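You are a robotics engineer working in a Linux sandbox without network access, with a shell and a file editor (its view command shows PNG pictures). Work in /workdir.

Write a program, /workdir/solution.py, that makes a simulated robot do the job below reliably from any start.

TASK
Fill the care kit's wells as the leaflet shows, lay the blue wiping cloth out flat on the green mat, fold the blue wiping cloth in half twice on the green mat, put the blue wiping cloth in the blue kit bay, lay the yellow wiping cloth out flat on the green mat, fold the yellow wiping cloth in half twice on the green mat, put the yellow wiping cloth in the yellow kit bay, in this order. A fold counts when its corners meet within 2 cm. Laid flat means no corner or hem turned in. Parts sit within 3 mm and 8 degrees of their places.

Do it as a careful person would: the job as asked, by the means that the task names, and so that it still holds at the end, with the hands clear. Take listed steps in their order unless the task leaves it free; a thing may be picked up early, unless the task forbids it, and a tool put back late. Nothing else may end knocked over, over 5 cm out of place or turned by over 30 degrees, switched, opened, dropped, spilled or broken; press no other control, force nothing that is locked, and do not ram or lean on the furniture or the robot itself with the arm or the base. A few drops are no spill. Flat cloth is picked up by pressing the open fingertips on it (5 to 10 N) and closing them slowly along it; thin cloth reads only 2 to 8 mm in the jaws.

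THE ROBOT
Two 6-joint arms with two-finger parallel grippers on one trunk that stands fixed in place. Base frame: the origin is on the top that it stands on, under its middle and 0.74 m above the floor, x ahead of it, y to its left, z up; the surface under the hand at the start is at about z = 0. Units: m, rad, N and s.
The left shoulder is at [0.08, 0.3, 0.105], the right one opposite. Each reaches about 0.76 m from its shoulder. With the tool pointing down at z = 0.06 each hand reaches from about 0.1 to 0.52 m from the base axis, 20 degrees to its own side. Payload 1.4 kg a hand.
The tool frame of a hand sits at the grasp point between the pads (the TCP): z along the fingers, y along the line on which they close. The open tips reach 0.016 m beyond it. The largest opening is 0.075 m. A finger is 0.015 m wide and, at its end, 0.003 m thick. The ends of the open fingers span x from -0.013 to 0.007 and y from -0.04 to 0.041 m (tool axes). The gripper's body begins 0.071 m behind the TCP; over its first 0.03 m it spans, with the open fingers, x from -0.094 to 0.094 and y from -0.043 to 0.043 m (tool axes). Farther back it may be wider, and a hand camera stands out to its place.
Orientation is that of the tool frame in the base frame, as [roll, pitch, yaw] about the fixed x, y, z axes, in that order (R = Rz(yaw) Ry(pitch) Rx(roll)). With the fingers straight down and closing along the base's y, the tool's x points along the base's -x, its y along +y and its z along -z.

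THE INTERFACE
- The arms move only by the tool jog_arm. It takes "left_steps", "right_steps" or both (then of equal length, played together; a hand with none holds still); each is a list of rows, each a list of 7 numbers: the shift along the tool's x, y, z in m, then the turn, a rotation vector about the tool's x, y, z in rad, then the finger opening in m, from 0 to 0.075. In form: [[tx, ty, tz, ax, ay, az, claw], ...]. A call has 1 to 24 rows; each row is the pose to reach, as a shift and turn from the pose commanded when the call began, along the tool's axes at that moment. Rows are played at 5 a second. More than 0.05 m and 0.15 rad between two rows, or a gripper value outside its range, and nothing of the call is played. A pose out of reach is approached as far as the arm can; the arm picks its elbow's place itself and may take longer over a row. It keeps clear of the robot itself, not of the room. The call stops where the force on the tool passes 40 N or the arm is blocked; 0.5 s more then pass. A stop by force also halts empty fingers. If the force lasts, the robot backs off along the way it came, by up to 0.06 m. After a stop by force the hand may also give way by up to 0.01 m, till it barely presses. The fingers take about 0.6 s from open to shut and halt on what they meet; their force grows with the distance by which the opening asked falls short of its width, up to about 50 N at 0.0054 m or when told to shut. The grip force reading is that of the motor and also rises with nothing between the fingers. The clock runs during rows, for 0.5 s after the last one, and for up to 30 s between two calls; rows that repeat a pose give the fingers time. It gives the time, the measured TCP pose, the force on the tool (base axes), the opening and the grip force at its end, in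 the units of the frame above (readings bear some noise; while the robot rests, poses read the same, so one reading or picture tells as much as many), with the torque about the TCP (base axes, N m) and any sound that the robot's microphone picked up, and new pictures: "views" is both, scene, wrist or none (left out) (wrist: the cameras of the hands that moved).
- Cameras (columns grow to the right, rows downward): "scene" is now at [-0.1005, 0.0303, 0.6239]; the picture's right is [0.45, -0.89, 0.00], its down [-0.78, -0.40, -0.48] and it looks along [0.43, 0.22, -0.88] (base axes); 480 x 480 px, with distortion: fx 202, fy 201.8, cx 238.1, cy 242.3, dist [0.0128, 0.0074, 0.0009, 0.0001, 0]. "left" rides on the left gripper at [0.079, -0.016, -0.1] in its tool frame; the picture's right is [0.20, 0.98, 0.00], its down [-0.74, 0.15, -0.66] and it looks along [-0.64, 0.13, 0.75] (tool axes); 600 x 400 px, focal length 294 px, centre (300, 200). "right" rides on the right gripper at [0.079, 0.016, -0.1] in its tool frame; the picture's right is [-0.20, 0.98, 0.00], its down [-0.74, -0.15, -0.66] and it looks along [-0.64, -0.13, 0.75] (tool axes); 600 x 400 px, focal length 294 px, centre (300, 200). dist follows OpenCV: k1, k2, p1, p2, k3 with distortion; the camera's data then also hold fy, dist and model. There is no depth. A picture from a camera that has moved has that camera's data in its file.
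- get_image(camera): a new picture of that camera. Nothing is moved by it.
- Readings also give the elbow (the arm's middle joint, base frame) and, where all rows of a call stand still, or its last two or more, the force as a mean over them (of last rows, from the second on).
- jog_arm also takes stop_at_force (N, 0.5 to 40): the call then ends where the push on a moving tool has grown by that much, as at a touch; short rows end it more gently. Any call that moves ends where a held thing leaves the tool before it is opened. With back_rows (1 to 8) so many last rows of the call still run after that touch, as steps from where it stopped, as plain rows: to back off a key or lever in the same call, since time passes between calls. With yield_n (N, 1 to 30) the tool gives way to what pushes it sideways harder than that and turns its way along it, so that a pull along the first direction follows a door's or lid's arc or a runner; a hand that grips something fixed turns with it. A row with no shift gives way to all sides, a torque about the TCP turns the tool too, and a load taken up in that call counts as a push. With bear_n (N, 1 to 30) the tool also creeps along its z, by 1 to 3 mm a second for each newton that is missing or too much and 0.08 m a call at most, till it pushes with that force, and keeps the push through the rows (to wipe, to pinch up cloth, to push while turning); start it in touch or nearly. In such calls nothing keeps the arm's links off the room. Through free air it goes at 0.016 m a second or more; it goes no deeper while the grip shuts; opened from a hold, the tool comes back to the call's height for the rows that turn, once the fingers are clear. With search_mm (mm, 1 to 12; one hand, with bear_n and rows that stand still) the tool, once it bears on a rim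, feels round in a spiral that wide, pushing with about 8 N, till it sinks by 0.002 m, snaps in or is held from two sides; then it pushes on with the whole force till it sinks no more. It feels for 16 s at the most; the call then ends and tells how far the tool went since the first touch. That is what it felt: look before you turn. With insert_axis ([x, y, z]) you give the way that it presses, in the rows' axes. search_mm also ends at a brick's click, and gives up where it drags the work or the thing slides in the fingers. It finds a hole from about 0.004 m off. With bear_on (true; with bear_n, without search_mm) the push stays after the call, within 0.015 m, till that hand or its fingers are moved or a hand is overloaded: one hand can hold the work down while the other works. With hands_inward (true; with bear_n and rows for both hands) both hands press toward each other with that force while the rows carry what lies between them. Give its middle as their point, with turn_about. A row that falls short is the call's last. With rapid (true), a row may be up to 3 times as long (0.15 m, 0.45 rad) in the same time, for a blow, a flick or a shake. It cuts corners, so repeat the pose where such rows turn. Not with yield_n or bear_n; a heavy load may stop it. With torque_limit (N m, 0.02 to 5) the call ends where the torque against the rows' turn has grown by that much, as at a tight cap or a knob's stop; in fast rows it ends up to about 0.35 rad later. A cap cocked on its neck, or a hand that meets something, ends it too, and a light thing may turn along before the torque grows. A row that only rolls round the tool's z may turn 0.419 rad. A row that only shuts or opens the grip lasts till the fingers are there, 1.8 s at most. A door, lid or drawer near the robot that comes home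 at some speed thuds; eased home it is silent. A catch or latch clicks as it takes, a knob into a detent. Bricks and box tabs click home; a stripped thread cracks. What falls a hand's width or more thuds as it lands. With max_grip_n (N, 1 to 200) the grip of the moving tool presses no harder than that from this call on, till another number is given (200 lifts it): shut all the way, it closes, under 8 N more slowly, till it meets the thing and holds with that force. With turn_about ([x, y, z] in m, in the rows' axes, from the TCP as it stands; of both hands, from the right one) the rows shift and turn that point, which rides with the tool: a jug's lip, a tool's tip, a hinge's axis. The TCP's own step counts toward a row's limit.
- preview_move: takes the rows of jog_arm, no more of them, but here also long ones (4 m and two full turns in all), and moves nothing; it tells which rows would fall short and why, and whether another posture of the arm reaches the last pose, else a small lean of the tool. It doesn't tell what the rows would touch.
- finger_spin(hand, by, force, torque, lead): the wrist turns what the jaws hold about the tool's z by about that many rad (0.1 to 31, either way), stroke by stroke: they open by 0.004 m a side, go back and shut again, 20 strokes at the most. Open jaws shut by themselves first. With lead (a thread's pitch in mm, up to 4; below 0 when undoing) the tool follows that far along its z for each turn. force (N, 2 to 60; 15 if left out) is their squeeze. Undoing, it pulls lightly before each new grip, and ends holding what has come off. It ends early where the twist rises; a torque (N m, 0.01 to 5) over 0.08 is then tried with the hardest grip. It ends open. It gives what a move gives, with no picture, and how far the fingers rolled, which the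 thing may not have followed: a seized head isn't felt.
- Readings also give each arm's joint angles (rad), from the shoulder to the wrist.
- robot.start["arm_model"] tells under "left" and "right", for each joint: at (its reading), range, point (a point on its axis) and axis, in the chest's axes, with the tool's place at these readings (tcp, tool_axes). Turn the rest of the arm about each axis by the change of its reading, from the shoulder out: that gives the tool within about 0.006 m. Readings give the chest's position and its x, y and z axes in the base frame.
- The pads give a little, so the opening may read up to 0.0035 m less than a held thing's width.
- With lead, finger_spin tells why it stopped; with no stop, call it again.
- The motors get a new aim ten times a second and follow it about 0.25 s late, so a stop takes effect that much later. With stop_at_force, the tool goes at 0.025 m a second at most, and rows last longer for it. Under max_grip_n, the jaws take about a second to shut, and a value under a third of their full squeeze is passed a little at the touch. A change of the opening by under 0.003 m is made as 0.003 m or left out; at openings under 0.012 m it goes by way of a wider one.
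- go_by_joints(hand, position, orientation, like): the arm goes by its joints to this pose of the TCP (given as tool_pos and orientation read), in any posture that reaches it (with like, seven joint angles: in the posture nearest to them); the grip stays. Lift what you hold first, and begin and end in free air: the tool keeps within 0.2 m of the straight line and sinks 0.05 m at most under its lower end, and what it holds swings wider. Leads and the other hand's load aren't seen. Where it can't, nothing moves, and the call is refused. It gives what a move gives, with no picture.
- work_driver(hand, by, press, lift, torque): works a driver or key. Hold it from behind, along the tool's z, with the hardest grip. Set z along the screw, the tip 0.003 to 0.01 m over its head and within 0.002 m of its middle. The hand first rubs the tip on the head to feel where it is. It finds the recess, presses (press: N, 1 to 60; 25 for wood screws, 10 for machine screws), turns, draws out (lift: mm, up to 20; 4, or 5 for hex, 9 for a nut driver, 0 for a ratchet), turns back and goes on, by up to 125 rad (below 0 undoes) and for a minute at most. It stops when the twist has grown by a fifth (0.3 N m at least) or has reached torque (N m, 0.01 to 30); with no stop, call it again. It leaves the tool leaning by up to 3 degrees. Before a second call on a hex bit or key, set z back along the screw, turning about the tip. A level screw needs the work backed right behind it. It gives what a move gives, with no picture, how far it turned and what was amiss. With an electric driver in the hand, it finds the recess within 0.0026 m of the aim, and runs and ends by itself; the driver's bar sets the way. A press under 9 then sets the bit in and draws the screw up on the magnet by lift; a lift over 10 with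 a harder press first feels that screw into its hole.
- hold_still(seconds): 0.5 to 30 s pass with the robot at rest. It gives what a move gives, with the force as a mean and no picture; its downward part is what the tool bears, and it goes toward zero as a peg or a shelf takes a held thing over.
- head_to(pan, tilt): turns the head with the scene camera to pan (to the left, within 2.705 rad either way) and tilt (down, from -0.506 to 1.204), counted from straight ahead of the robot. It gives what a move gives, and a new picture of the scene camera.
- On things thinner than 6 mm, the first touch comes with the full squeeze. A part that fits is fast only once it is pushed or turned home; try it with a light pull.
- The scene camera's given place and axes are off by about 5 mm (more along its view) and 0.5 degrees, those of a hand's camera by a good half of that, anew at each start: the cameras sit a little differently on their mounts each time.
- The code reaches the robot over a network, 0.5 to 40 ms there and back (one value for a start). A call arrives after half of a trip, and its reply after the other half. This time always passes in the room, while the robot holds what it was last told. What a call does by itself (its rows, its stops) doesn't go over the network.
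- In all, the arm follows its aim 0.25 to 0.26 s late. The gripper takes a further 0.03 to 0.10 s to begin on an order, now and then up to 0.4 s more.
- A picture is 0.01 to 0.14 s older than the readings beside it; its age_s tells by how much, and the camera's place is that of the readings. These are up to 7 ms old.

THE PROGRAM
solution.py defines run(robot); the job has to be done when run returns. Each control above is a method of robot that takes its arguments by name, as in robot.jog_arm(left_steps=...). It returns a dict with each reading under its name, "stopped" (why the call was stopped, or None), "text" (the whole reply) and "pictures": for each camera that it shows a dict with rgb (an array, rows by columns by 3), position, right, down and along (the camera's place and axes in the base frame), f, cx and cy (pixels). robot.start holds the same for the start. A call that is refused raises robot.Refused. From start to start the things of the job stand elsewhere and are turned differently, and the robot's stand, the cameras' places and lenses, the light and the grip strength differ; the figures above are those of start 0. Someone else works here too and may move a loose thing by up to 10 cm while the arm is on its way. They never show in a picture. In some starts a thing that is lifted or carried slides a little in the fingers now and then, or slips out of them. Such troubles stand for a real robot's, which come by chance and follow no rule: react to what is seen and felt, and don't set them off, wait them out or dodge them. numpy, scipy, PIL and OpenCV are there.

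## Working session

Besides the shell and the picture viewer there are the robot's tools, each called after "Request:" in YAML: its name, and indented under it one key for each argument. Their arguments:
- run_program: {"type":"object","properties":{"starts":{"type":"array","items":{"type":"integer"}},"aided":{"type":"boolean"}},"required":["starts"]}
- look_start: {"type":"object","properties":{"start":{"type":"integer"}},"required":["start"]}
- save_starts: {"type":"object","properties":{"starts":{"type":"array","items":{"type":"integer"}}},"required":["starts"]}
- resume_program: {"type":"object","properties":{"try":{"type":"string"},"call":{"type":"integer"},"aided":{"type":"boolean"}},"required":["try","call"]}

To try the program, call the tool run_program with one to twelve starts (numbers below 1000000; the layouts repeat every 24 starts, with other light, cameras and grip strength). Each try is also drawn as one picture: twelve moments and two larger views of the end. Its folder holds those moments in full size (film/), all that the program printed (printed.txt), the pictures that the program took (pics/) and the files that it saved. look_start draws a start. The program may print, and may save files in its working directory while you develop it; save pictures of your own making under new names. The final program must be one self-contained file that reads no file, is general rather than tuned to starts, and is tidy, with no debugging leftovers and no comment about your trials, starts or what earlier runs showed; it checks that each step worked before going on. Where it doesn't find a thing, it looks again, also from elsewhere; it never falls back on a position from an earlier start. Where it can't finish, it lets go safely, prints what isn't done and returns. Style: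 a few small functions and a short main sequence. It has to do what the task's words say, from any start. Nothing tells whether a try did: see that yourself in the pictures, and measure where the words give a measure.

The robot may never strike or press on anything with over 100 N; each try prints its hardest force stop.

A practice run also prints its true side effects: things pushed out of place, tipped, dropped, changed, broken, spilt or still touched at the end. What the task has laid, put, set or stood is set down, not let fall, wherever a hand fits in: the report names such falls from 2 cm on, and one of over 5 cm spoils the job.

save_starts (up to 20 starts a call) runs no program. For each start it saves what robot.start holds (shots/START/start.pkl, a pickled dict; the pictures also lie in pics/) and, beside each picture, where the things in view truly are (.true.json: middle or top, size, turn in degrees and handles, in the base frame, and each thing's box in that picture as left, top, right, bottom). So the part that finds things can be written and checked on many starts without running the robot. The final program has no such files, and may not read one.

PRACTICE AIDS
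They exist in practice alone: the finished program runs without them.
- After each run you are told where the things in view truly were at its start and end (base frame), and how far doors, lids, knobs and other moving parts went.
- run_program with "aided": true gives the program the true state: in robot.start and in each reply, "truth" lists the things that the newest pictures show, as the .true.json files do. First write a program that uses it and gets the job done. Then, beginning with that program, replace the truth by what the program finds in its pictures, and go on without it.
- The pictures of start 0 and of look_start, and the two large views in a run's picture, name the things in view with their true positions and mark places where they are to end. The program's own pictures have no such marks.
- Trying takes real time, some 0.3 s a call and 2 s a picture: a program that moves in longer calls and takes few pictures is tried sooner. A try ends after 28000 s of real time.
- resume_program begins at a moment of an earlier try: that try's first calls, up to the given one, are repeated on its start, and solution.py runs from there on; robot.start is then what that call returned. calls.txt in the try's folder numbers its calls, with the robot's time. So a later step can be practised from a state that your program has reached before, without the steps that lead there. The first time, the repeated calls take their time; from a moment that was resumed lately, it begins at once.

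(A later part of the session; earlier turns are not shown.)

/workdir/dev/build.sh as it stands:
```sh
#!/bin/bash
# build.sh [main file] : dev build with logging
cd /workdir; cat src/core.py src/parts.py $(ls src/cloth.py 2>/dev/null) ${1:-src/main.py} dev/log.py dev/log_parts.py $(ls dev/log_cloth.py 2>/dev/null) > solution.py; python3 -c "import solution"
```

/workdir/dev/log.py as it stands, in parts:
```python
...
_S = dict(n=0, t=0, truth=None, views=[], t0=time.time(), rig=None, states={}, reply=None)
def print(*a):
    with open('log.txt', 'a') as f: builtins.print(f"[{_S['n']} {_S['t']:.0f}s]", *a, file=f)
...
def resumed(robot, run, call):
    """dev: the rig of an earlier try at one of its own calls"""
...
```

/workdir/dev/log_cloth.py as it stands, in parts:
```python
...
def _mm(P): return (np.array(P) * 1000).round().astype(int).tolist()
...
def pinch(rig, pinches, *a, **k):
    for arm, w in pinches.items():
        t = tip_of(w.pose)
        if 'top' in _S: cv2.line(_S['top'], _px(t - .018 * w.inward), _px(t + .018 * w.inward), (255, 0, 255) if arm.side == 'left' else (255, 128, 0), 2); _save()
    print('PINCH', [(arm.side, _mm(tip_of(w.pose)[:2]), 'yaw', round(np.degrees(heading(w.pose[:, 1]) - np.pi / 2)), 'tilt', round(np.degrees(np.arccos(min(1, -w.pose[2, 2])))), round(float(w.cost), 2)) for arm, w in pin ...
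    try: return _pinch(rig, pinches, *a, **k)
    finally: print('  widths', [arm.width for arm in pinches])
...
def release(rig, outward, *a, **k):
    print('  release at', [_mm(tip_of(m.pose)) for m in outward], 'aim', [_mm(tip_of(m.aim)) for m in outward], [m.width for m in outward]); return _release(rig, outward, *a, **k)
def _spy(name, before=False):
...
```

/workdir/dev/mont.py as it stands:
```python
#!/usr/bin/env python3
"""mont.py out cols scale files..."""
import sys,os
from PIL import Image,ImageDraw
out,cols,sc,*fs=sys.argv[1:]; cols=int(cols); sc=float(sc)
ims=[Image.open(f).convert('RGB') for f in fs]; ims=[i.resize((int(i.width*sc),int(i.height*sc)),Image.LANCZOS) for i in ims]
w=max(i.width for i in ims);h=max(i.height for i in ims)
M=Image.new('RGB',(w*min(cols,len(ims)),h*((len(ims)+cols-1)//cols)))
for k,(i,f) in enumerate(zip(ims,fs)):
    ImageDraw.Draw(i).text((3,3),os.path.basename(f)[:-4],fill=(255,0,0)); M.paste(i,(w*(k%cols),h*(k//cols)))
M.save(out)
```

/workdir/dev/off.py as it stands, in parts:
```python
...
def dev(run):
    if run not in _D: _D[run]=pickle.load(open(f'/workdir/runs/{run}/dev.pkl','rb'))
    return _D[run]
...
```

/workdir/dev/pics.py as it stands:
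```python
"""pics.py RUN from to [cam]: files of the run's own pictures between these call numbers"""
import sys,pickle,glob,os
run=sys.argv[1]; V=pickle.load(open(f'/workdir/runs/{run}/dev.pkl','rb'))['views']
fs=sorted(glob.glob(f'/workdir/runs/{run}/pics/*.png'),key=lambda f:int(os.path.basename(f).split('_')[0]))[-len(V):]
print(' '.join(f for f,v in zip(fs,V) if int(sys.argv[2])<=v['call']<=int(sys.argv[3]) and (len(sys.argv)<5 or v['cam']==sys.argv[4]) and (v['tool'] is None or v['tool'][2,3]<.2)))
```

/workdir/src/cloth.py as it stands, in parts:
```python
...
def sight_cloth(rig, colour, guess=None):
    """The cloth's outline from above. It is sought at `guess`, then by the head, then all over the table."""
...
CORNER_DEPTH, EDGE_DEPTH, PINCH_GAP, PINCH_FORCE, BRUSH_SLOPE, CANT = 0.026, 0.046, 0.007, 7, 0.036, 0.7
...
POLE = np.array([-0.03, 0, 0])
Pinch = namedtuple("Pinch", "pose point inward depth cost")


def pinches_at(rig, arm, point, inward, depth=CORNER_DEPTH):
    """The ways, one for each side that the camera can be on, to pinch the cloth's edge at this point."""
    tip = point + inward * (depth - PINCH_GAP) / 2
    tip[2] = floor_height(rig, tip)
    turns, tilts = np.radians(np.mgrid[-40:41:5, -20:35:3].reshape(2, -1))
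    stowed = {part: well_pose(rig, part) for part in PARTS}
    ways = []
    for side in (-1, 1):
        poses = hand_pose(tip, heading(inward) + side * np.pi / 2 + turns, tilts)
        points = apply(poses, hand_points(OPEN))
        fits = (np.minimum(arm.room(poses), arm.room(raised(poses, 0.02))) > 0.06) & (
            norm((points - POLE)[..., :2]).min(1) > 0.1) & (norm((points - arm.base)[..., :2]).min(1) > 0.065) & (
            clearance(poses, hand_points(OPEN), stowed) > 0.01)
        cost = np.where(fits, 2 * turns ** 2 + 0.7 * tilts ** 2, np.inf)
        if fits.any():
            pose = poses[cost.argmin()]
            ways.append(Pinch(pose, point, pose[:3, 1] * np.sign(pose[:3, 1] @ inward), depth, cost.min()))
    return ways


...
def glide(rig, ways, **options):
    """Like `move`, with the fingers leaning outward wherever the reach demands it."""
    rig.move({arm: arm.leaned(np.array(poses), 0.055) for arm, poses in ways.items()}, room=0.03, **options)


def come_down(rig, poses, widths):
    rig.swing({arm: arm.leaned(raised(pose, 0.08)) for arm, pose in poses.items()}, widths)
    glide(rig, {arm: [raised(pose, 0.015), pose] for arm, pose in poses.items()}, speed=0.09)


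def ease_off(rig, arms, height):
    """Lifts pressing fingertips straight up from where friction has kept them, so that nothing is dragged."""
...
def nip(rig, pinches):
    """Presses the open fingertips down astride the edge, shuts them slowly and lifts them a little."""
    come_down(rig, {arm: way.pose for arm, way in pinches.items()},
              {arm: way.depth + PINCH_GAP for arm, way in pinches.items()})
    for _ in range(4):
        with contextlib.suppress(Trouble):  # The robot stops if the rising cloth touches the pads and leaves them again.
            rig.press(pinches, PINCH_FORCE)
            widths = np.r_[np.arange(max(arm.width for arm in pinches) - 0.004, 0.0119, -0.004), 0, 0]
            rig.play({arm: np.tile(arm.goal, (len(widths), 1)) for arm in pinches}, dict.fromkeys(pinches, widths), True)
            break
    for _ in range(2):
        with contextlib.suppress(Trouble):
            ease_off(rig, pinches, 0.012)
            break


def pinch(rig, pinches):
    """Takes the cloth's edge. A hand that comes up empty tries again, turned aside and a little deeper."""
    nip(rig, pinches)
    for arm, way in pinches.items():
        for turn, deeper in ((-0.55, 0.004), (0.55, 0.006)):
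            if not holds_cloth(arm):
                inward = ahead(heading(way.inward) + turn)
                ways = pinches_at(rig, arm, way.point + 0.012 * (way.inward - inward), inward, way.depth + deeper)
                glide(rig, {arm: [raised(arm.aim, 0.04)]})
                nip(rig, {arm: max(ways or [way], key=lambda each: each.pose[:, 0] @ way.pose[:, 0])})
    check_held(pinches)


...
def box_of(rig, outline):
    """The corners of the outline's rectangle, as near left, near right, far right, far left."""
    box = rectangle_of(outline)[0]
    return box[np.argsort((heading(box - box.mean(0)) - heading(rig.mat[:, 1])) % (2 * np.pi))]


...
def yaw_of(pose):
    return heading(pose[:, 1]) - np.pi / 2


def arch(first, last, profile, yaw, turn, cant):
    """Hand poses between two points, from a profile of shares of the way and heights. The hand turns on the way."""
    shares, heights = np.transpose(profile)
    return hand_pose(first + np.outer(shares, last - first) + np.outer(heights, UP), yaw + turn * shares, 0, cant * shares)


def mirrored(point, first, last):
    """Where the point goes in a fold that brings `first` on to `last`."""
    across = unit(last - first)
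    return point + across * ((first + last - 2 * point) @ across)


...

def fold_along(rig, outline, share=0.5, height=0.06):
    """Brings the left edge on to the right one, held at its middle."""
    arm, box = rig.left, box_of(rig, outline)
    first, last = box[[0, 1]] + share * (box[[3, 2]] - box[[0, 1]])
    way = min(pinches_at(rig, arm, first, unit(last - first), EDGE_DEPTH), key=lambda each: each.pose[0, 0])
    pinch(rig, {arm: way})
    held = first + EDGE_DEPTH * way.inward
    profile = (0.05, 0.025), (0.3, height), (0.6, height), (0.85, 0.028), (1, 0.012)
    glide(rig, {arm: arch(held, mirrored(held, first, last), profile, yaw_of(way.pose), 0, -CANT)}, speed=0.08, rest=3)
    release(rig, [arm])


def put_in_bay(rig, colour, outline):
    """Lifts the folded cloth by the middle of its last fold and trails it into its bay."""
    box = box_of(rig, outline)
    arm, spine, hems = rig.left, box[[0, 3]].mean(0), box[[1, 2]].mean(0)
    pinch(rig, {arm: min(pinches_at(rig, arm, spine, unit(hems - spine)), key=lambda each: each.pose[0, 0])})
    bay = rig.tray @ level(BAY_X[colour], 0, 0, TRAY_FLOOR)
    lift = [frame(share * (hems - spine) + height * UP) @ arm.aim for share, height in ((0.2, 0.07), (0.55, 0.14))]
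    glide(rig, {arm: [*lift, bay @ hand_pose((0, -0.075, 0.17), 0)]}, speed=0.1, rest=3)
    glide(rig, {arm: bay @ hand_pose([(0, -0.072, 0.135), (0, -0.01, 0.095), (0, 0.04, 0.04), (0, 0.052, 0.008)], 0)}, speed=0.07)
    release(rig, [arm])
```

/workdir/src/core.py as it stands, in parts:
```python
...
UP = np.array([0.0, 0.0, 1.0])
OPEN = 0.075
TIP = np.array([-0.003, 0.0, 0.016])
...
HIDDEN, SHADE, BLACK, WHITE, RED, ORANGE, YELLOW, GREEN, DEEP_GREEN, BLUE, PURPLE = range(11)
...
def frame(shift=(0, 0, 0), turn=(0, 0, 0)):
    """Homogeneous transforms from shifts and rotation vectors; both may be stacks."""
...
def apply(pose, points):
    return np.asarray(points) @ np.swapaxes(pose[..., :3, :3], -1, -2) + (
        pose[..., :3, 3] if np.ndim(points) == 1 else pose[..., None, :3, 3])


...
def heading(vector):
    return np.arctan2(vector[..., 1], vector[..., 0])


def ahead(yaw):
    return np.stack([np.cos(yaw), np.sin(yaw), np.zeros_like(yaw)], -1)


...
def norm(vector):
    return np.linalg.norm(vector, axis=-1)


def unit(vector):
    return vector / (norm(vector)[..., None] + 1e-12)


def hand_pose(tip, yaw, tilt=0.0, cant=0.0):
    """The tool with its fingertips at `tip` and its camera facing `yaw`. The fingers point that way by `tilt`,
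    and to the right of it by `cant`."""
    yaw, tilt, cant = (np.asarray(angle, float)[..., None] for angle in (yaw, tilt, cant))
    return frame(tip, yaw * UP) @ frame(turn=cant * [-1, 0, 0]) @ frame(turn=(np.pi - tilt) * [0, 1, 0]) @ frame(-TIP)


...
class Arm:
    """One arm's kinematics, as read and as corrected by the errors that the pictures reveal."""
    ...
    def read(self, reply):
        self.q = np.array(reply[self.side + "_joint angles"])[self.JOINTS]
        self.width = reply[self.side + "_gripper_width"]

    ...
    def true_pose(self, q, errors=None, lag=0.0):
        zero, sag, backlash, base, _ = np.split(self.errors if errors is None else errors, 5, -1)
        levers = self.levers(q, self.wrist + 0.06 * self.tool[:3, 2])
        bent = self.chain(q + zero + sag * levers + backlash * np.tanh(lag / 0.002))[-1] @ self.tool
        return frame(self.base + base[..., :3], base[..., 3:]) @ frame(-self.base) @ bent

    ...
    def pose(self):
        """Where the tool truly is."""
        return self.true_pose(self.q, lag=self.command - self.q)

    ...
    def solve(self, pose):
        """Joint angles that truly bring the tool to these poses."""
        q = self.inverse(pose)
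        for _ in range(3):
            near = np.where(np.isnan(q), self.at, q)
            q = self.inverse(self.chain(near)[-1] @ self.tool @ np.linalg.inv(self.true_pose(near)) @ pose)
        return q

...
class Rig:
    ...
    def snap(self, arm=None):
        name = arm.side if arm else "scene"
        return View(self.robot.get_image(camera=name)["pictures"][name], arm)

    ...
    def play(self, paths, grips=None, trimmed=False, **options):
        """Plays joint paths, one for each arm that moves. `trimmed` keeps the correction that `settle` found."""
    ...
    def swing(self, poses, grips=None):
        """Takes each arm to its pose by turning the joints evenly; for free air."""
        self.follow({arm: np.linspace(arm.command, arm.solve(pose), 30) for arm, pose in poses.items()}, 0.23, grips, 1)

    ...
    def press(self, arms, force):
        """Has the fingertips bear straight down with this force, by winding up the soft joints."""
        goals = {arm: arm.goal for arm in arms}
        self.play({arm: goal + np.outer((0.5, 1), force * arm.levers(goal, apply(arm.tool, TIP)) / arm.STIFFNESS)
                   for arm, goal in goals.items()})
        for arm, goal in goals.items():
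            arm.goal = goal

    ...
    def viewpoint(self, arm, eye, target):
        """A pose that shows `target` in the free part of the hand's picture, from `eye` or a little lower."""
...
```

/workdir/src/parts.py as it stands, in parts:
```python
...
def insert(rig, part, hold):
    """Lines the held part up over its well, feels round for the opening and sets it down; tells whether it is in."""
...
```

View /workdir/tmp/a.png

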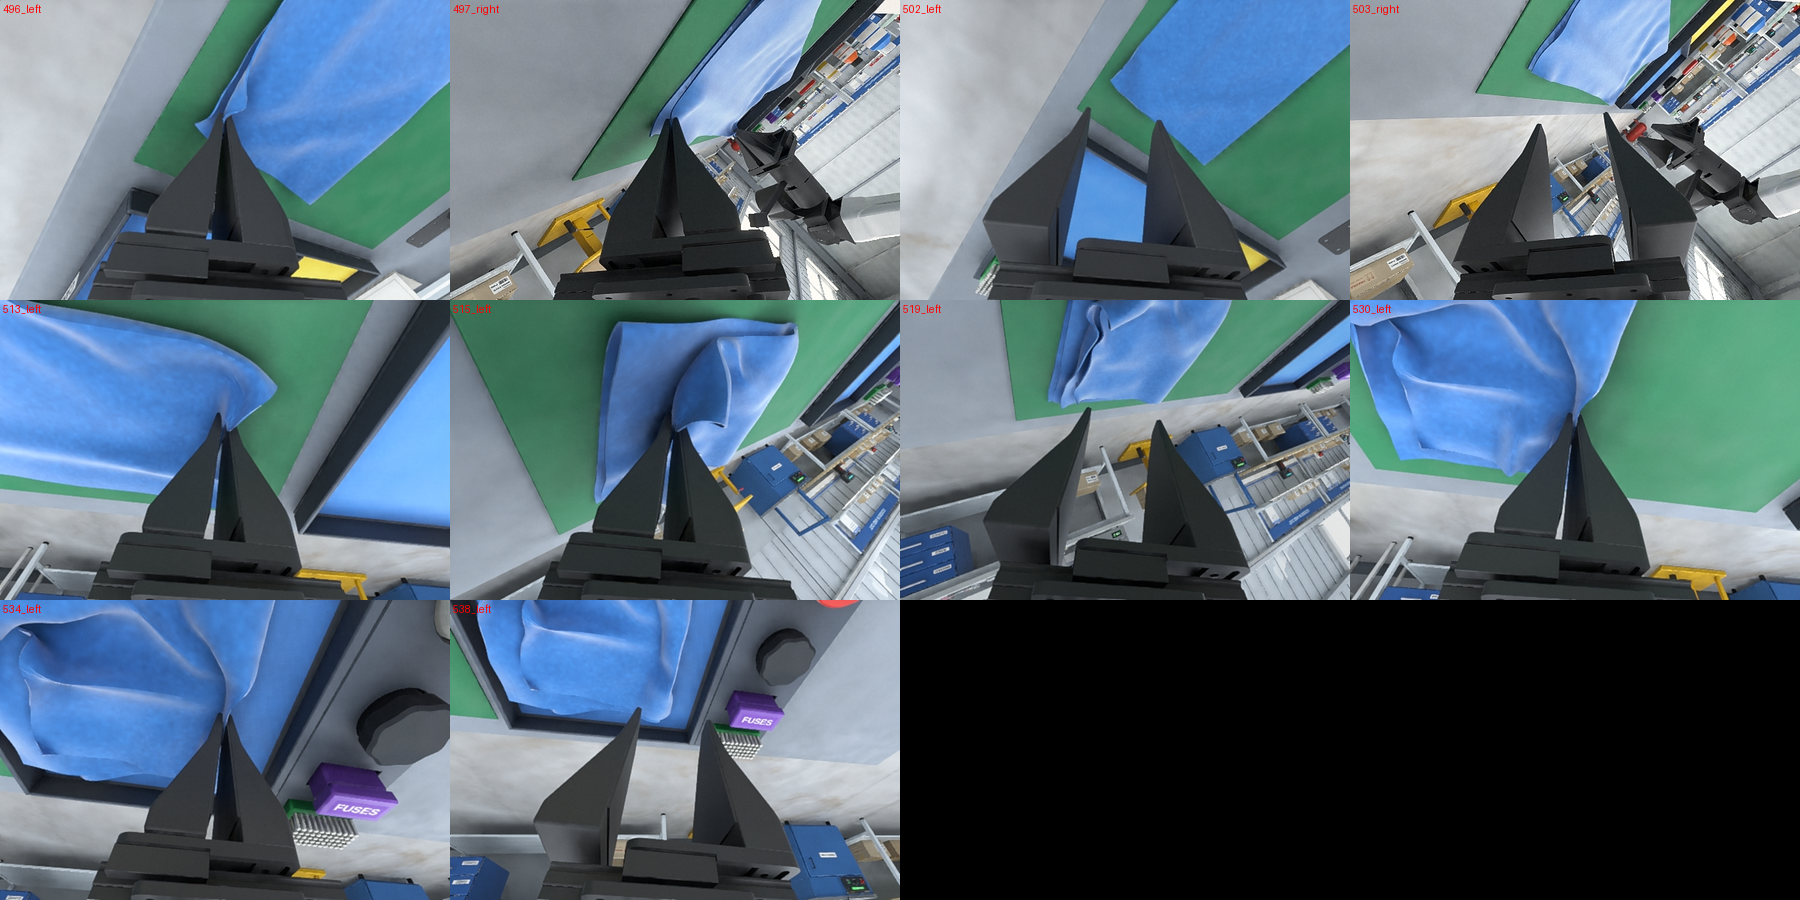

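```bash
cd /workdir && python3 - <<'E'
p='src/cloth.py'; s=open(p).read()
s=s.replace('def pinches_at(rig, arm, point, inward, depth=CORNER_DEPTH):','def pinches_at(rig, arm, point, inward, depth=CORNER_DEPTH, step=0.0):')
s=s.replace('''to pinch the cloth's edge at this point."""''','''to pinch the cloth's edge at this point.

    The inner fingertip is `depth` inside the edge, and `step` higher than the outer one."""''')
s=s.replace('side * np.pi / 2 + turns, tilts)','side * np.pi / 2 + turns, tilts, side * step / (depth + PINCH_GAP))')
s=s.replace('Pinch(pose, point, pose[:3, 1] * np.sign(pose[:3, 1] @ inward), depth, cost.min())','Pinch(pose, point, ahead(heading(inward) + turns[cost.argmin()]), depth, step, cost.min())')
s=s.replace('"pose point inward depth cost"','"pose point inward depth step cost"').replace('inward, way.depth + deeper)','inward, way.depth + deeper, way.step)')
i=s.index('def fold_along'); j=s.index('def put_in_bay')
s=s[:i]+'''def fold_along(rig, outline, share=0.5, height=0.06, depth=0.028, step=0.003):
    """Brings the left edge on to the right one, held at its middle."""
    arm, box = rig.left, box_of(rig, outline)
    first, last = box[[0, 1]] + share * (box[[3, 2]] - box[[0, 1]])
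    way = min(pinches_at(rig, arm, first, unit(last - first), depth, step), key=lambda each: each.pose[0, 0])
    pinch(rig, {arm: way})
    held = first + (depth - 0.008) * way.inward
    profile = (0.05, 0.025), (0.25, 0.87 * height), (0.5, height), (0.7, 0.8 * height), (0.87, 0.028), (1, 0.012)
    glide(rig, {arm: arch(held, mirrored(held, first, last), profile, yaw_of(way.pose), 0, -CANT)}, speed=0.08, rest=3)
    release(rig, [arm])


'''+s[j:]
open(p,'w').write(s)
E
cat >> dev/log_cloth.py <<'E'
def _close(rig, c, off=(-.1, -.13, .2)):
    rig.swing({rig.left: rig.viewpoint(rig.left, np.r_[c[:2], 0] + off, np.r_[c[:2], 0])}, {rig.left: OPEN}); v = rig.snap(rig.left)
    cv2.imwrite(f"close_{_S['n']:04d}.png", cv2.getRectSubPix(v.rgb, (340, 270), (300., 135.)).clip(0, 255).astype(np.uint8)[..., ::-1])
def _var(first): return int(os.path.basename(os.getcwd())[:3]) - first
E
cat > dev/m_d1.py <<'E'


def run(robot):
    rig = resumed(robot, '040_start9', 459); _spy('release', True); _spy('nip')
    o = sight_cloth(rig, BLUE, np.array([.42, .25, 0]))
    V = [(.5, .05), (.33, .05), (.5, .033), (.4, .11)][_var(41)]; print('VARIANT', V)
    fold_along(rig, o, *V); _close(rig, (.42, .18))
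    o = sight_cloth(rig, BLUE, np.array([.42, .18, 0]))
E
dev/build.sh dev/m_d1.py && N=041 FROM=N,Q python3 dev/dry.py 018_start1 | tail -3; python3 - <<'E'
import sys; sys.path.insert(0,'/workdir'); import solution as S, numpy as np
P=S.hand_pose((0,0,0),np.pi/2,0,.1); print(S.apply(P,[S.TIP+(0,.02,0),S.TIP-(0,.02,0)]))
E
```

```text
[475 18s]     after release [[177, 377, 17], [465, 368, 3], [456, 75, 3], [171, 94, 6]] sides [288, 293, 286, 283] open 0.99 top 0.017 
[481 24s] END real 1 cpu 1 pics 8

[[-0.0199  0.     -0.002 ]
 [ 0.0199 -0.      0.002 ]]
```

Request:
resume_program:
  try: "040_start9"
  call: 459
  aided: true

```text
start 9: the program ran to its end; ended at 732 s after 22 calls; force stops 0; side effects: none; picture: runs/041_start9/film.png
truly, at the start (base frame, m): cleaner bottle middle [0.241, 0.387, 0.057], turned 71.0 degrees; defoamer bottle middle [0.204, 0.201, 0.045], turned 67.0 degrees; test strip tube middle [0.341, 0.293, 0.039], turned 94.0 degrees; grease pot middle [0.396, 0.358, 0.024], turned 66.0 degrees; drain stopper middle [0.383, 0.237, 0.022], turned 88.0 degrees; fuse case middle [0.238, 0.317, 0.025], turned 95.0 degrees; hand brush middle [0.386, 0.116, 0.024], turned 90.0 degrees; wiping cloth middle [0.378, -0.049, 0.019], its own corners [[0.423, -0.158, 0.024], [0.366, -0.081, 0.001], [0.276, 0.072, 0.003], [0.41, -0.138, 0.039]], 25% lying open; green mat top [0.335, 0.25, 0.002], turned 90.0 degrees; blue kit bay top [0.412, 0.555, 0.004], turned 90.0 degrees; wiping cloth middle [0.166, -0.065, 0.016], its own corners [[0.281, -0.098, 0.003], [0.185, -0.076, 0.001], [0.16, 0.085, 0.011], [0.046, -0.073, 0.003]], 30% lying open; yellow kit bay top [0.218, 0.555, 0.004], turned 90.0 degrees; care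 kit tray middle [0.315, 0.597, 0.012], turned 90.0 degrees
truly, at the end (base frame, m): drain stopper middle [0.386, 0.696, 0.024], turned 128.0 degrees; fuse case middle [0.44, 0.696, 0.027], turned 90.0 degrees; hand brush middle [0.487, 0.697, 0.026], turned 90.0 degrees; wiping cloth middle [0.429, 0.193, 0.008], its own corners [[0.485, 0.098, 0.005], [0.53, 0.239, 0.011], [0.486, 0.107, 0.011], [0.487, 0.108, 0.004]], 32% lying open; green mat top [0.335, 0.25, 0.002], turned 90.0 degrees; blue kit bay top [0.412, 0.555, 0.004], turned 90.0 degrees; wiping cloth middle [0.165, -0.067, 0.016], its own corners [[0.281, -0.096, 0.005], [0.184, -0.076, 0.001], [0.16, 0.084, 0.003], [0.044, -0.073, 0.004]], 30% lying open
```

```bash
cd /workdir; cut -d']' -f2- runs/041_*/log.txt | cut -c1-200
```

```text
 SIGHT v 1 area 0.51 stray 9.0 [[340, 107], [489, 97], [507, 397], [365, 406]] [150, 301, 143, 301]
   truth [[486, 98, 4], [497, 389, 3], [508, 388, 16], [488, 104, 5]] sides [291, 17, 285, 6] open 0.5 top 0.018 
 VARIANT (0.5, 0.05)
 PINCH [('left', [435, 391], 'yaw', -4, 'tilt', 5, 0.0)]
   nip [('left', 0.0019)]
     after nip [[484, 98, 5], [496, 390, 3], [506, 395, 14], [486, 110, 5]] sides [292, 16, 286, 12] open 0.49 top 0.027 
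   widths [0.0019]
     before release [[484, 98, 5], [529, 239, 11], [484, 106, 10], [486, 108, 4]] sides [148, 140, 7, 10] open 0.31 top 0.031 
   release at [[415, 121, 17]] aim [[416, 122, 16]] [0.0019]
     after release [[484, 98, 5], [529, 239, 11], [485, 107, 11], [486, 108, 4]] sides [148, 139, 7, 10] open 0.32 top 0.031 
 SIGHT v 7 area 0.31 stray 33.9
   truth [[484, 98, 5], [529, 239, 11], [485, 107, 11], [486, 108, 4]] sides [148, 139, 7, 10] open 0.32 top 0.031 
 END real 1964 cpu 2 pics 8
```

```bash
cd /workdir && python3 dev/mont.py tmp/a.png 3 0.9 $(python3 dev/pics.py 041_start9 0 999) runs/041_start9/close*.png runs/041_start9/top*.png; python3 - <<'E'
import sys; sys.path.insert(0,'/workdir/dev')
from off import *
d=dev('041_start9'); a=Arm.__new__(Arm); a.__dict__.update(d['arms'][0])
for n,p in d['plays'][3:10]:
    c,q,f,t,w=p[0]; P=a.true_pose(q,lag=c-q); print(n,(apply(P,[TIP+(0,w/2,0),TIP-(0,w/2,0)])*1000).round(1).tolist(),f,t,w)
E
```

```text
464 [[435.9, 408.8, 80.1], [433.2, 374.0, 83.7]] [2.7, -0.3, 0.8] [-0.01, 0.02, 0.04] 0.0351
465 [[437.2, 408.1, 2.0], [434.5, 373.2, 5.6]] [-0.2, 0.0, 0.4] [-0.03, 0.02, -0.02] 0.0351
466 [[437.3, 407.5, 1.0], [434.6, 372.9, 4.4]] [0.2, -0.6, 8.4] [0.08, -0.02, -0.04] 0.0349
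467 [[436.7, 393.1, 2.9], [436.4, 389.9, 3.2]] [-0.3, -0.1, 7.6] [-0.02, -0.02, -0.01] 0.0032
468 [[434.6, 392.0, 11.3], [434.5, 390.1, 11.5]] [-0.7, -0.3, -0.8] [0.03, 0.05, 0.03] 0.0019
470 [[415.3, 122.1, 17.2], [415.5, 120.5, 16.1]] [-1.1, 1.6, -0.2] [-0.07, 0.02, -0.06] 0.0019
472 [[415.2, 127.5, 21.6], [416.1, 115.9, 14.0]] [-0.3, 0.1, 0.1] [-0.03, 0.03, -0.01] 0.0139
```

View /workdir/tmp/a.png

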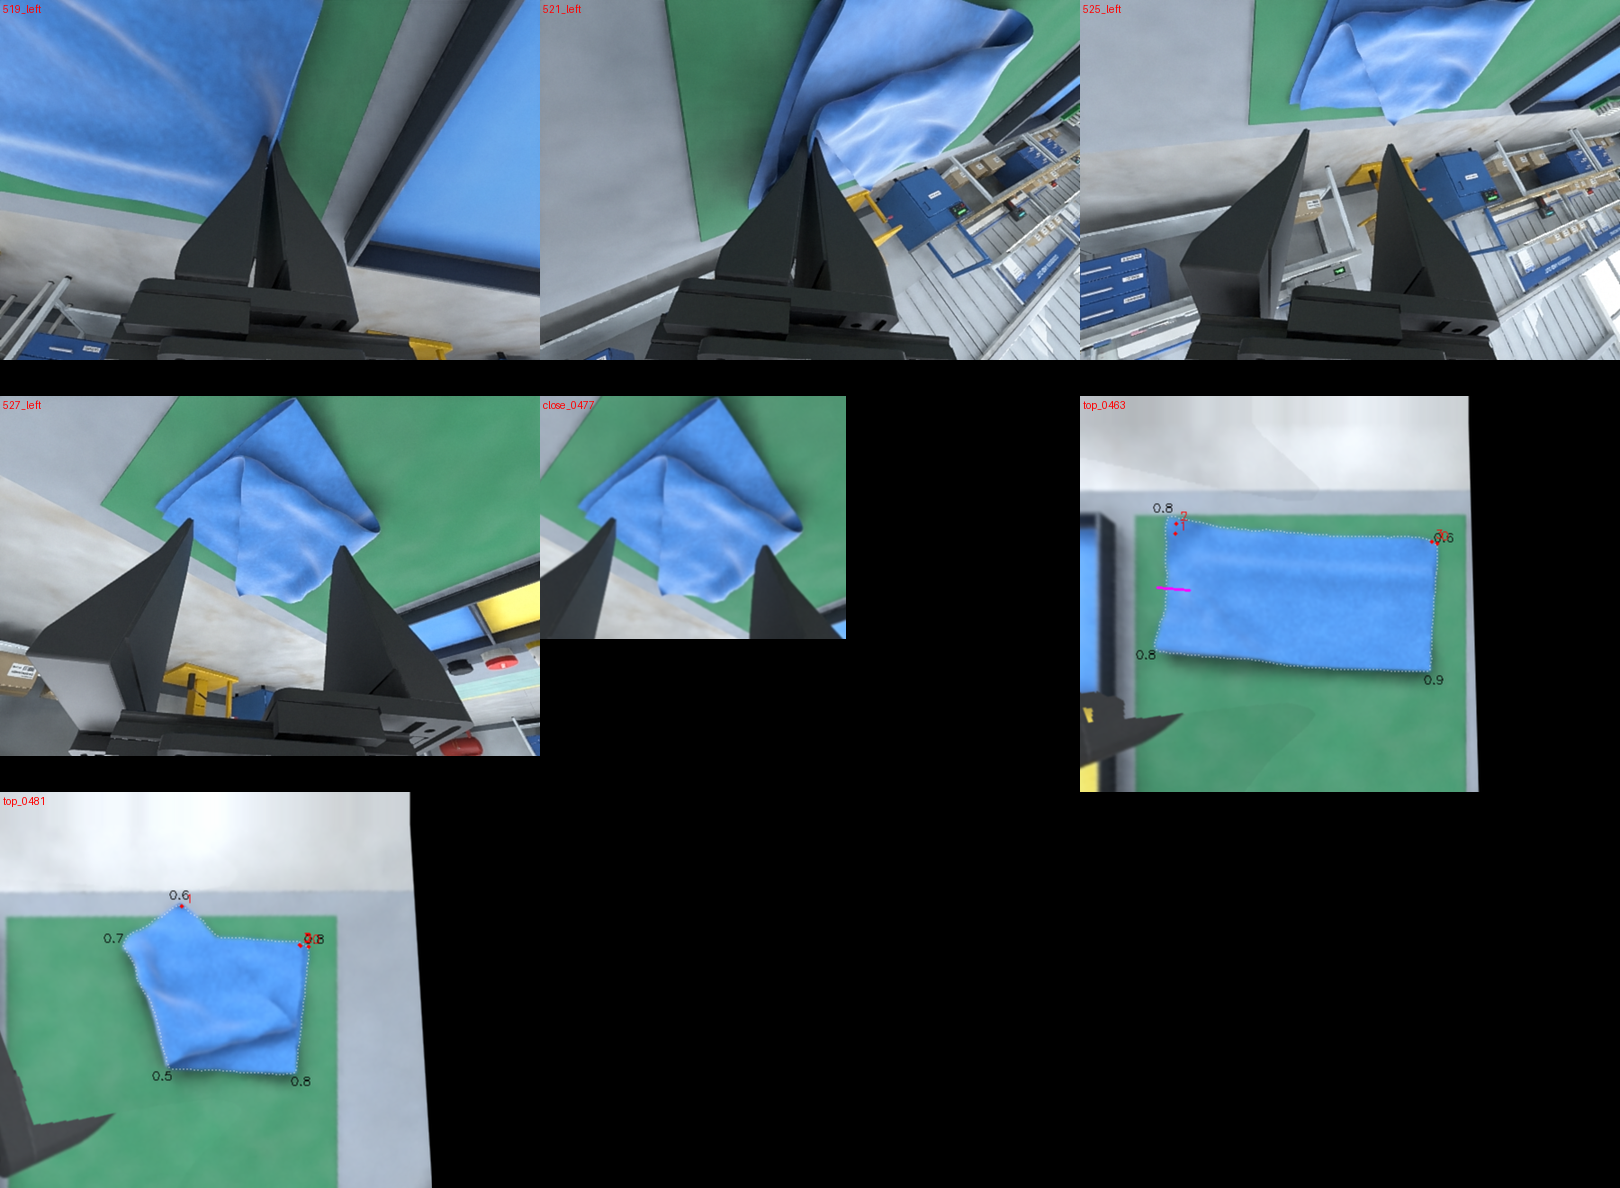

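```bash
cd /workdir && cat > dev/m_d2.py <<'E'


def tips(a): return (apply(a.pose, [TIP + (0, a.width / 2, 0), TIP - (0, a.width / 2, 0)]))
def nip2(rig, way, force, lead, tag):
    L = rig.left; W = way.depth + PINCH_GAP
    def show(t):
        T = tips(L); d = (T - way.point) @ way.inward; o = np.argsort(d); print('   ', t, 'outer/inner d', _mm(d[o]), 'z', (T[o, 2] * 1000).round(1), 'w', L.width)
    come_down(rig, {L: way.pose}, {L: W}); rig.press([L], force); show('pressed')
    widths = np.r_[W, np.arange(W - 0.004, 0.0119, -0.004), 0, 0]
    path = L.solve(frame(np.outer((W - widths) / 2 + lead, way.inward)) @ way.pose); h = len(widths) // 2
    try:
        rig.play({L: path[:h]}, {L: widths[:h]}, True); show('half')
        rig.play({L: path[h:]}, {L: widths[h:]}, True); show('shut')
        ease_off(rig, [L], .012)
    except Trouble as t: print(t)
    base = L.aim; glide(rig, {L: [frame(.015 * way.inward + .04 * UP) @ base]}, speed=.08); show('lifted'); v = rig.snap(L)
    cv2.imwrite(f"close_{tag}.png", cv2.getRectSubPix(v.rgb, (400, 260), (300., 130.)).clip(0, 255).astype(np.uint8)[..., ::-1])
    glide(rig, {L: [base]}, speed=.08); release(rig, [L])
def run(robot):
    rig = resumed(robot, '040_start9', 459); L = rig.left
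    for n, (side, share, depth, step, force, lead) in enumerate(TESTS[_var(42)]):
        o = sight_cloth(rig, BLUE, np.array([.42, .25, 0])); box = box_of(rig, o)
        a, b = box[[(0, 3), (3, 2), (2, 1)][side],]; inw = np.cross(unit(b - a), UP); p = a + share * (b - a); p = o[norm(o - p).argmin()]
        print('TEST', n, side, share, depth, step, force, lead)
        nip2(rig, min(pinches_at(rig, L, p, inw, depth, step), key=lambda w: w.cost + .1 * w.pose[0, 0]), force, lead, n)
TESTS = [[(0, .5, .035, .0045, 5, 0), (2, .5, .028, .0035, 7, .006), (1, .5, .035, .0035, 5, .006), (1, .2, .045, .0055, 4, .006), (1, .8, .035, .002, 5, 0)]]
E
dev/build.sh dev/m_d2.py && N=042 FROM=N python3 dev/dry.py 018_start1 | tail -8
```

```text
[527 73s] TEST 4 1 0.8 0.035 0.002 5 0
[530 78s]     pressed outer/inner d [-1, 41] z [-14.3 -11. ] w 0.042
[531 80s]     half outer/inner d [15, 41] z [-13.5 -11.4] w 0.025999999999999995
[532 81s]     shut outer/inner d [39, 42] z [-12.2 -12. ] w 0.003
[534 83s]     lifted outer/inner d [54, 57] z [53.9 54.1] w 0.003
[536 84s]   release at [[435, 152, 14]] aim [[435, 152, 14]] [0.003]
[539 87s] END real 2 cpu 2 pics 15
```

Request:
resume_program:
  try: "040_start9"
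  call: 459

```text
start 9: the program ran to its end; ended at 799 s after 80 calls; force stops 0; side effects: none; picture: runs/042_start9/film.png
truly, at the start (base frame, m): cleaner bottle middle [0.241, 0.387, 0.057], turned 71.0 degrees; defoamer bottle middle [0.204, 0.201, 0.045], turned 67.0 degrees; test strip tube middle [0.341, 0.293, 0.039], turned 94.0 degrees; grease pot middle [0.396, 0.358, 0.024], turned 66.0 degrees; drain stopper middle [0.383, 0.237, 0.022], turned 88.0 degrees; fuse case middle [0.238, 0.317, 0.025], turned 95.0 degrees; hand brush middle [0.386, 0.116, 0.024], turned 90.0 degrees; wiping cloth middle [0.378, -0.049, 0.019], its own corners [[0.423, -0.158, 0.024], [0.366, -0.081, 0.001], [0.276, 0.072, 0.003], [0.41, -0.138, 0.039]], 25% lying open; green mat top [0.335, 0.25, 0.002], turned 90.0 degrees; blue kit bay top [0.412, 0.555, 0.004], turned 90.0 degrees; wiping cloth middle [0.166, -0.065, 0.016], its own corners [[0.281, -0.098, 0.003], [0.185, -0.076, 0.001], [0.16, 0.085, 0.011], [0.046, -0.073, 0.003]], 30% lying open; yellow kit bay top [0.218, 0.555, 0.004], turned 90.0 degrees; care kit tray middle [0.315, 0.597, 0.012], turned 90.0 degrees
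truly, at the end (base frame, m): cleaner bottle middle [0.152, 0.697, 0.059], turned 170.0 degrees; defoamer bottle middle [0.21, 0.696, 0.047], turned 87.0 degrees; test strip tube middle [0.262, 0.696, 0.041], turned 124.0 degrees; grease pot middle [0.321, 0.696, 0.026], turned 86.0 degrees; drain stopper middle [0.386, 0.696, 0.024], turned 128.0 degrees; fuse case middle [0.44, 0.696, 0.027], turned 90.0 degrees; hand brush middle [0.487, 0.697, 0.026], turned 90.0 degrees; wiping cloth middle [0.427, 0.25, 0.008], its own corners [[0.492, 0.118, 0.004], [0.498, 0.356, 0.003], [0.506, 0.371, 0.003], [0.494, 0.13, 0.003]], 46% lying open; green mat top [0.335, 0.25, 0.002], turned 90.0 degrees; blue kit bay top [0.412, 0.555, 0.004], turned 90.0 degrees; wiping cloth middle [0.165, -0.067, 0.016], its own corners [[0.281, -0.096, 0.005], [0.184, -0.076, 0.001], [0.16, 0.084, 0.003], [0.044, -0.073, 0.004]], 30% lying open; yellow kit bay top [0.218, 0.555, 0.004], turned 90.0 degrees
```

```bash
cd /workdir && cut -d']' -f2- runs/042_*/log.txt | grep -v -E "SIGHT|release" | cut -c1-150; python3 dev/mont.py tmp/a.png 5 0.9 runs/042*/close*.png
```

```text
 TEST 0 0 0.5 0.035 0.0045 5 0
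     pressed outer/inner d [-5, 37] z [1.3 6.4] w 0.042
     half outer/inner d [1, 27] z [1.  3.4] w 0.026
     shut outer/inner d [24, 26] z [3.5 3.7] w 0.0021
     lifted outer/inner d [35, 37] z [48.1 48.4] w 0.0021
 TEST 1 2 0.5 0.028 0.0035 7 0.006
     pressed outer/inner d [-8, 27] z [0.7 3.5] w 0.0347
     half outer/inner d [1, 23] z [1.6 3.1] w 0.0225
     shut outer/inner d [17, 19] z [4.1 4.2] w 0.0025
     lifted outer/inner d [27, 30] z [50.9 51.1] w 0.0025
 TEST 2 1 0.5 0.035 0.0035 5 0.006
     pressed outer/inner d [-5, 37] z [0.9 4.1] w 0.0416
     half outer/inner d [6, 32] z [1.5 2.8] w 0.0262
     shut outer/inner d [21, 25] z [2.2 2.3] w 0.004
     lifted outer/inner d [37, 41] z [49.4 49.8] w 0.0038
 TEST 3 1 0.2 0.045 0.0055 4 0.006
     pressed outer/inner d [-7, 45] z [0.7 5.7] w 0.0517
     half outer/inner d [6, 38] z [1.1 2.9] w 0.0319
     shut outer/inner d [30, 34] z [2.8 2.9] w 0.0036
     lifted outer/inner d [48, 52] z [48.5 48.9] w 0.0036
 TEST 4 1 0.8 0.035 0.002 5 0
     pressed outer/inner d [-6, 36] z [1.4 3.4] w 0.042
     half outer/inner d [6, 33] z [2.1 3.2] w 0.0265
     shut outer/inner d [21, 28] z [3.7 3.8] w 0.0065
     lifted outer/inner d [38, 40] z [52.  52.1] w 0.0021
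 END real 230 cpu 3 pics 15
```

View /workdir/tmp/a.png

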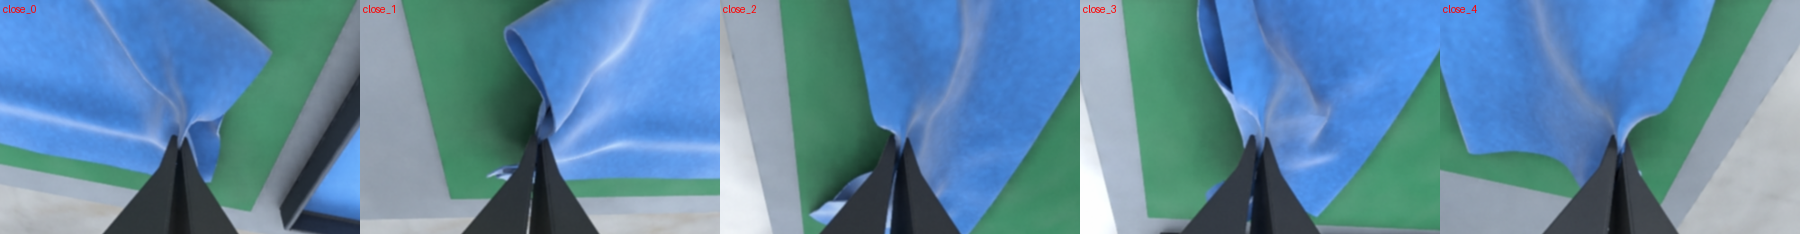

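```bash
cd /workdir && python3 - <<'E'
p='src/cloth.py'; s=open(p).read()
s=s.replace('''            widths = np.r_[np.arange(max(arm.width for arm in pinches) - 0.004, 0.0119, -0.004), 0, 0]
            rig.play({arm: np.tile(arm.goal, (len(widths), 1)) for arm in pinches}, dict.fromkeys(pinches, widths), True)
''','''            widths = np.r_[np.arange(max(arm.width for arm in pinches), 0.0119, -0.004), 0, 0]
            # Layers slide on each other, so on more than one the hand follows the outer finger inward.
            shifts = {arm: np.outer(bool(way.step) * (way.depth + 3 * PINCH_GAP - widths) / 2, way.inward)
                      for arm, way in pinches.items()}
            rig.play({arm: arm.solve(frame(shifts[arm]) @ way.pose) for arm, way in pinches.items()},
                     dict.fromkeys(pinches, widths), True)
''').replace('depth=0.028, step=0.003)','depth=0.032, step=0.0035)')
open(p,'w').write(s)
E
sed -i 's/_var(41)/_var(43)/; s/\[(.5, .05), (.33, .05), (.5, .033), (.4, .11)\]/[(.5, .05), (.3, .05), (.4, .033)]/; s/_close(rig, (.42, .18))/_close(rig, (.42, .18), (-.03, -.12, .22))/' dev/m_d1.py && dev/build.sh dev/m_d1.py && N=043 FROM=N,Q python3 dev/dry.py 018_start1 | tail -3
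```

```text
[475 18s]     after release [[177, 377, 17], [465, 368, 3], [456, 75, 3], [171, 94, 6]] sides [288, 293, 286, 283] open 0.99 top 0.017 
[481 24s] END real 1 cpu 1 pics 8
```

Request:
resume_program:
  try: "040_start9"
  call: 459
  aided: true

```text
start 9: the program ran to its end; ended at 727 s after 22 calls; force stops 0; side effects: none; picture: runs/043_start9/film.png
truly, at the start (base frame, m): cleaner bottle middle [0.241, 0.387, 0.057], turned 71.0 degrees; defoamer bottle middle [0.204, 0.201, 0.045], turned 67.0 degrees; test strip tube middle [0.341, 0.293, 0.039], turned 94.0 degrees; grease pot middle [0.396, 0.358, 0.024], turned 66.0 degrees; drain stopper middle [0.383, 0.237, 0.022], turned 88.0 degrees; fuse case middle [0.238, 0.317, 0.025], turned 95.0 degrees; hand brush middle [0.386, 0.116, 0.024], turned 90.0 degrees; wiping cloth middle [0.378, -0.049, 0.019], its own corners [[0.423, -0.158, 0.024], [0.366, -0.081, 0.001], [0.276, 0.072, 0.003], [0.41, -0.138, 0.039]], 25% lying open; green mat top [0.335, 0.25, 0.002], turned 90.0 degrees; blue kit bay top [0.412, 0.555, 0.004], turned 90.0 degrees; wiping cloth middle [0.166, -0.065, 0.016], its own corners [[0.281, -0.098, 0.003], [0.185, -0.076, 0.001], [0.16, 0.085, 0.011], [0.046, -0.073, 0.003]], 30% lying open; yellow kit bay top [0.218, 0.555, 0.004], turned 90.0 degrees; care kit tray middle [0.315, 0.597, 0.012], turned 90.0 degrees
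truly, at the end (base frame, m): drain stopper middle [0.386, 0.696, 0.024], turned 128.0 degrees; fuse case middle [0.44, 0.696, 0.027], turned 90.0 degrees; hand brush middle [0.487, 0.697, 0.026], turned 90.0 degrees; wiping cloth middle [0.43, 0.195, 0.008], its own corners [[0.487, 0.098, 0.004], [0.505, 0.282, 0.003], [0.485, 0.108, 0.011], [0.488, 0.103, 0.005]], 33% lying open; green mat top [0.335, 0.25, 0.002], turned 90.0 degrees; blue kit bay top [0.412, 0.555, 0.004], turned 90.0 degrees; wiping cloth middle [0.165, -0.067, 0.016], its own corners [[0.281, -0.096, 0.005], [0.184, -0.076, 0.001], [0.16, 0.084, 0.003], [0.044, -0.073, 0.004]], 30% lying open
```

Request:
resume_program:
  try: "040_start9"
  call: 459
  aided: true

```text
start 9: the program ran to its end; ended at 727 s after 22 calls; force stops 0; side effects: none; picture: runs/044_start9/film.png
truly, at the start (base frame, m): cleaner bottle middle [0.241, 0.387, 0.057], turned 71.0 degrees; defoamer bottle middle [0.204, 0.201, 0.045], turned 67.0 degrees; test strip tube middle [0.341, 0.293, 0.039], turned 94.0 degrees; grease pot middle [0.396, 0.358, 0.024], turned 66.0 degrees; drain stopper middle [0.383, 0.237, 0.022], turned 88.0 degrees; fuse case middle [0.238, 0.317, 0.025], turned 95.0 degrees; hand brush middle [0.386, 0.116, 0.024], turned 90.0 degrees; wiping cloth middle [0.378, -0.049, 0.019], its own corners [[0.423, -0.158, 0.024], [0.366, -0.081, 0.001], [0.276, 0.072, 0.003], [0.41, -0.138, 0.039]], 25% lying open; green mat top [0.335, 0.25, 0.002], turned 90.0 degrees; blue kit bay top [0.412, 0.555, 0.004], turned 90.0 degrees; wiping cloth middle [0.166, -0.065, 0.016], its own corners [[0.281, -0.098, 0.003], [0.185, -0.076, 0.001], [0.16, 0.085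, 0.011], [0.046, -0.073, 0.003]], 30% lying open; yellow kit bay top [0.218, 0.555, 0.004], turned 90.0 degrees; care kit tray middle [0.315, 0.597, 0.012], turned 90.0 degrees
truly, at the end (base frame, m): drain stopper middle [0.386, 0.696, 0.024], turned 128.0 degrees; fuse case middle [0.44, 0.696, 0.027], turned 90.0 degrees; hand brush middle [0.487, 0.697, 0.026], turned 90.0 degrees; wiping cloth middle [0.418, 0.178, 0.009], its own corners [[0.481, 0.1, 0.005], [0.468, 0.116, 0.019], [0.485, 0.108, 0.012], [0.483, 0.109, 0.005]], 25% lying open; green mat top [0.335, 0.25, 0.002], turned 90.0 degrees; blue kit bay top [0.412, 0.555, 0.004], turned 90.0 degrees; wiping cloth middle [0.165, -0.067, 0.016], its own corners [[0.281, -0.096, 0.005], [0.184, -0.076, 0.001], [0.16, 0.084, 0.003], [0.044, -0.073, 0.004]], 30% lying open
```

Request:
resume_program:
  try: "040_start9"
  call: 459
  aided: true

```text
start 9: the program ran to its end; ended at 727 s after 22 calls; force stops 0; side effects: none; picture: runs/045_start9/film.png
truly, at the start (base frame, m): cleaner bottle middle [0.241, 0.387, 0.057], turned 71.0 degrees; defoamer bottle middle [0.204, 0.201, 0.045], turned 67.0 degrees; test strip tube middle [0.341, 0.293, 0.039], turned 94.0 degrees; grease pot middle [0.396, 0.358, 0.024], turned 66.0 degrees; drain stopper middle [0.383, 0.237, 0.022], turned 88.0 degrees; fuse case middle [0.238, 0.317, 0.025], turned 95.0 degrees; hand brush middle [0.386, 0.116, 0.024], turned 90.0 degrees; wiping cloth middle [0.378, -0.049, 0.019], its own corners [[0.423, -0.158, 0.024], [0.366, -0.081, 0.001], [0.276, 0.072, 0.003], [0.41, -0.138, 0.039]], 25% lying open; green mat top [0.335, 0.25, 0.002], turned 90.0 degrees; blue kit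 bay top [0.412, 0.555, 0.004], turned 90.0 degrees; wiping cloth middle [0.166, -0.065, 0.016], its own corners [[0.281, -0.098, 0.003], [0.185, -0.076, 0.001], [0.16, 0.085, 0.011], [0.046, -0.073, 0.003]], 30% lying open; yellow kit bay top [0.218, 0.555, 0.004], turned 90.0 degrees; care kit tray middle [0.315, 0.597, 0.012], turned 90.0 degrees
truly, at the end (base frame, m): drain stopper middle [0.386, 0.696, 0.024], turned 128.0 degrees; fuse case middle [0.44, 0.696, 0.027], turned 90.0 degrees; hand brush middle [0.487, 0.697, 0.026], turned 90.0 degrees; wiping cloth middle [0.426, 0.188, 0.008], its own corners [[0.486, 0.098, 0.004], [0.512, 0.206, 0.003], [0.482, 0.109, 0.011], [0.488, 0.104, 0.005]], 30% lying open; green mat top [0.335, 0.25, 0.002], turned 90.0 degrees; blue kit bay top [0.412, 0.555, 0.004], turned 90.0 degrees; wiping cloth middle [0.165, -0.067, 0.016], its own corners [[0.281, -0.096, 0.005], [0.184, -0.076, 0.001], [0.16, 0.084, 0.003], [0.044, -0.073, 0.004]], 30% lying open
```

```bash
cd /workdir && cat runs/04[345]_*/log.txt | cut -d']' -f2- | grep -E "VARI|nip \[\(|release \[|Trace" | cut -c1-150; python3 dev/mont.py tmp/a.png 4 0.75 $(for k in 3 4 5; do python3 dev/pics.py 04${k}_start9 0 999 | cut -d' ' -f1,2; ls runs/04${k}*/close*.png; ls runs/04${k}*/top*.png | tail -1; done)
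```

```text
 VARIANT (0.5, 0.05)
   nip [('left', 0.0017)]
     before release [[486, 98, 4], [505, 282, 3], [487, 111, 21], [487, 103, 5]] sides [185, 173, 18, 5] open 0.32 top 0.031 
     after release [[486, 98, 4], [504, 282, 3], [484, 108, 11], [487, 103, 5]] sides [185, 175, 8, 5] open 0.33 top 0.03 
 VARIANT (0.3, 0.05)
   nip [('left', 0.0021)]
     before release [[480, 100, 5], [468, 115, 20], [483, 108, 12], [482, 109, 5]] sides [24, 18, 7, 9] open 0.25 top 0.042 
     after release [[480, 100, 5], [467, 116, 19], [484, 108, 12], [482, 109, 5]] sides [25, 20, 7, 9] open 0.25 top 0.036 
 VARIANT (0.4, 0.033)
   nip [('left', 0.0017)]
     before release [[485, 98, 4], [511, 207, 3], [480, 109, 10], [487, 104, 5]] sides [112, 103, 10, 6] open 0.3 top 0.039 
     after release [[485, 98, 4], [511, 206, 3], [481, 109, 11], [487, 104, 5]] sides [111, 102, 10, 6] open 0.3 top 0.035 
```

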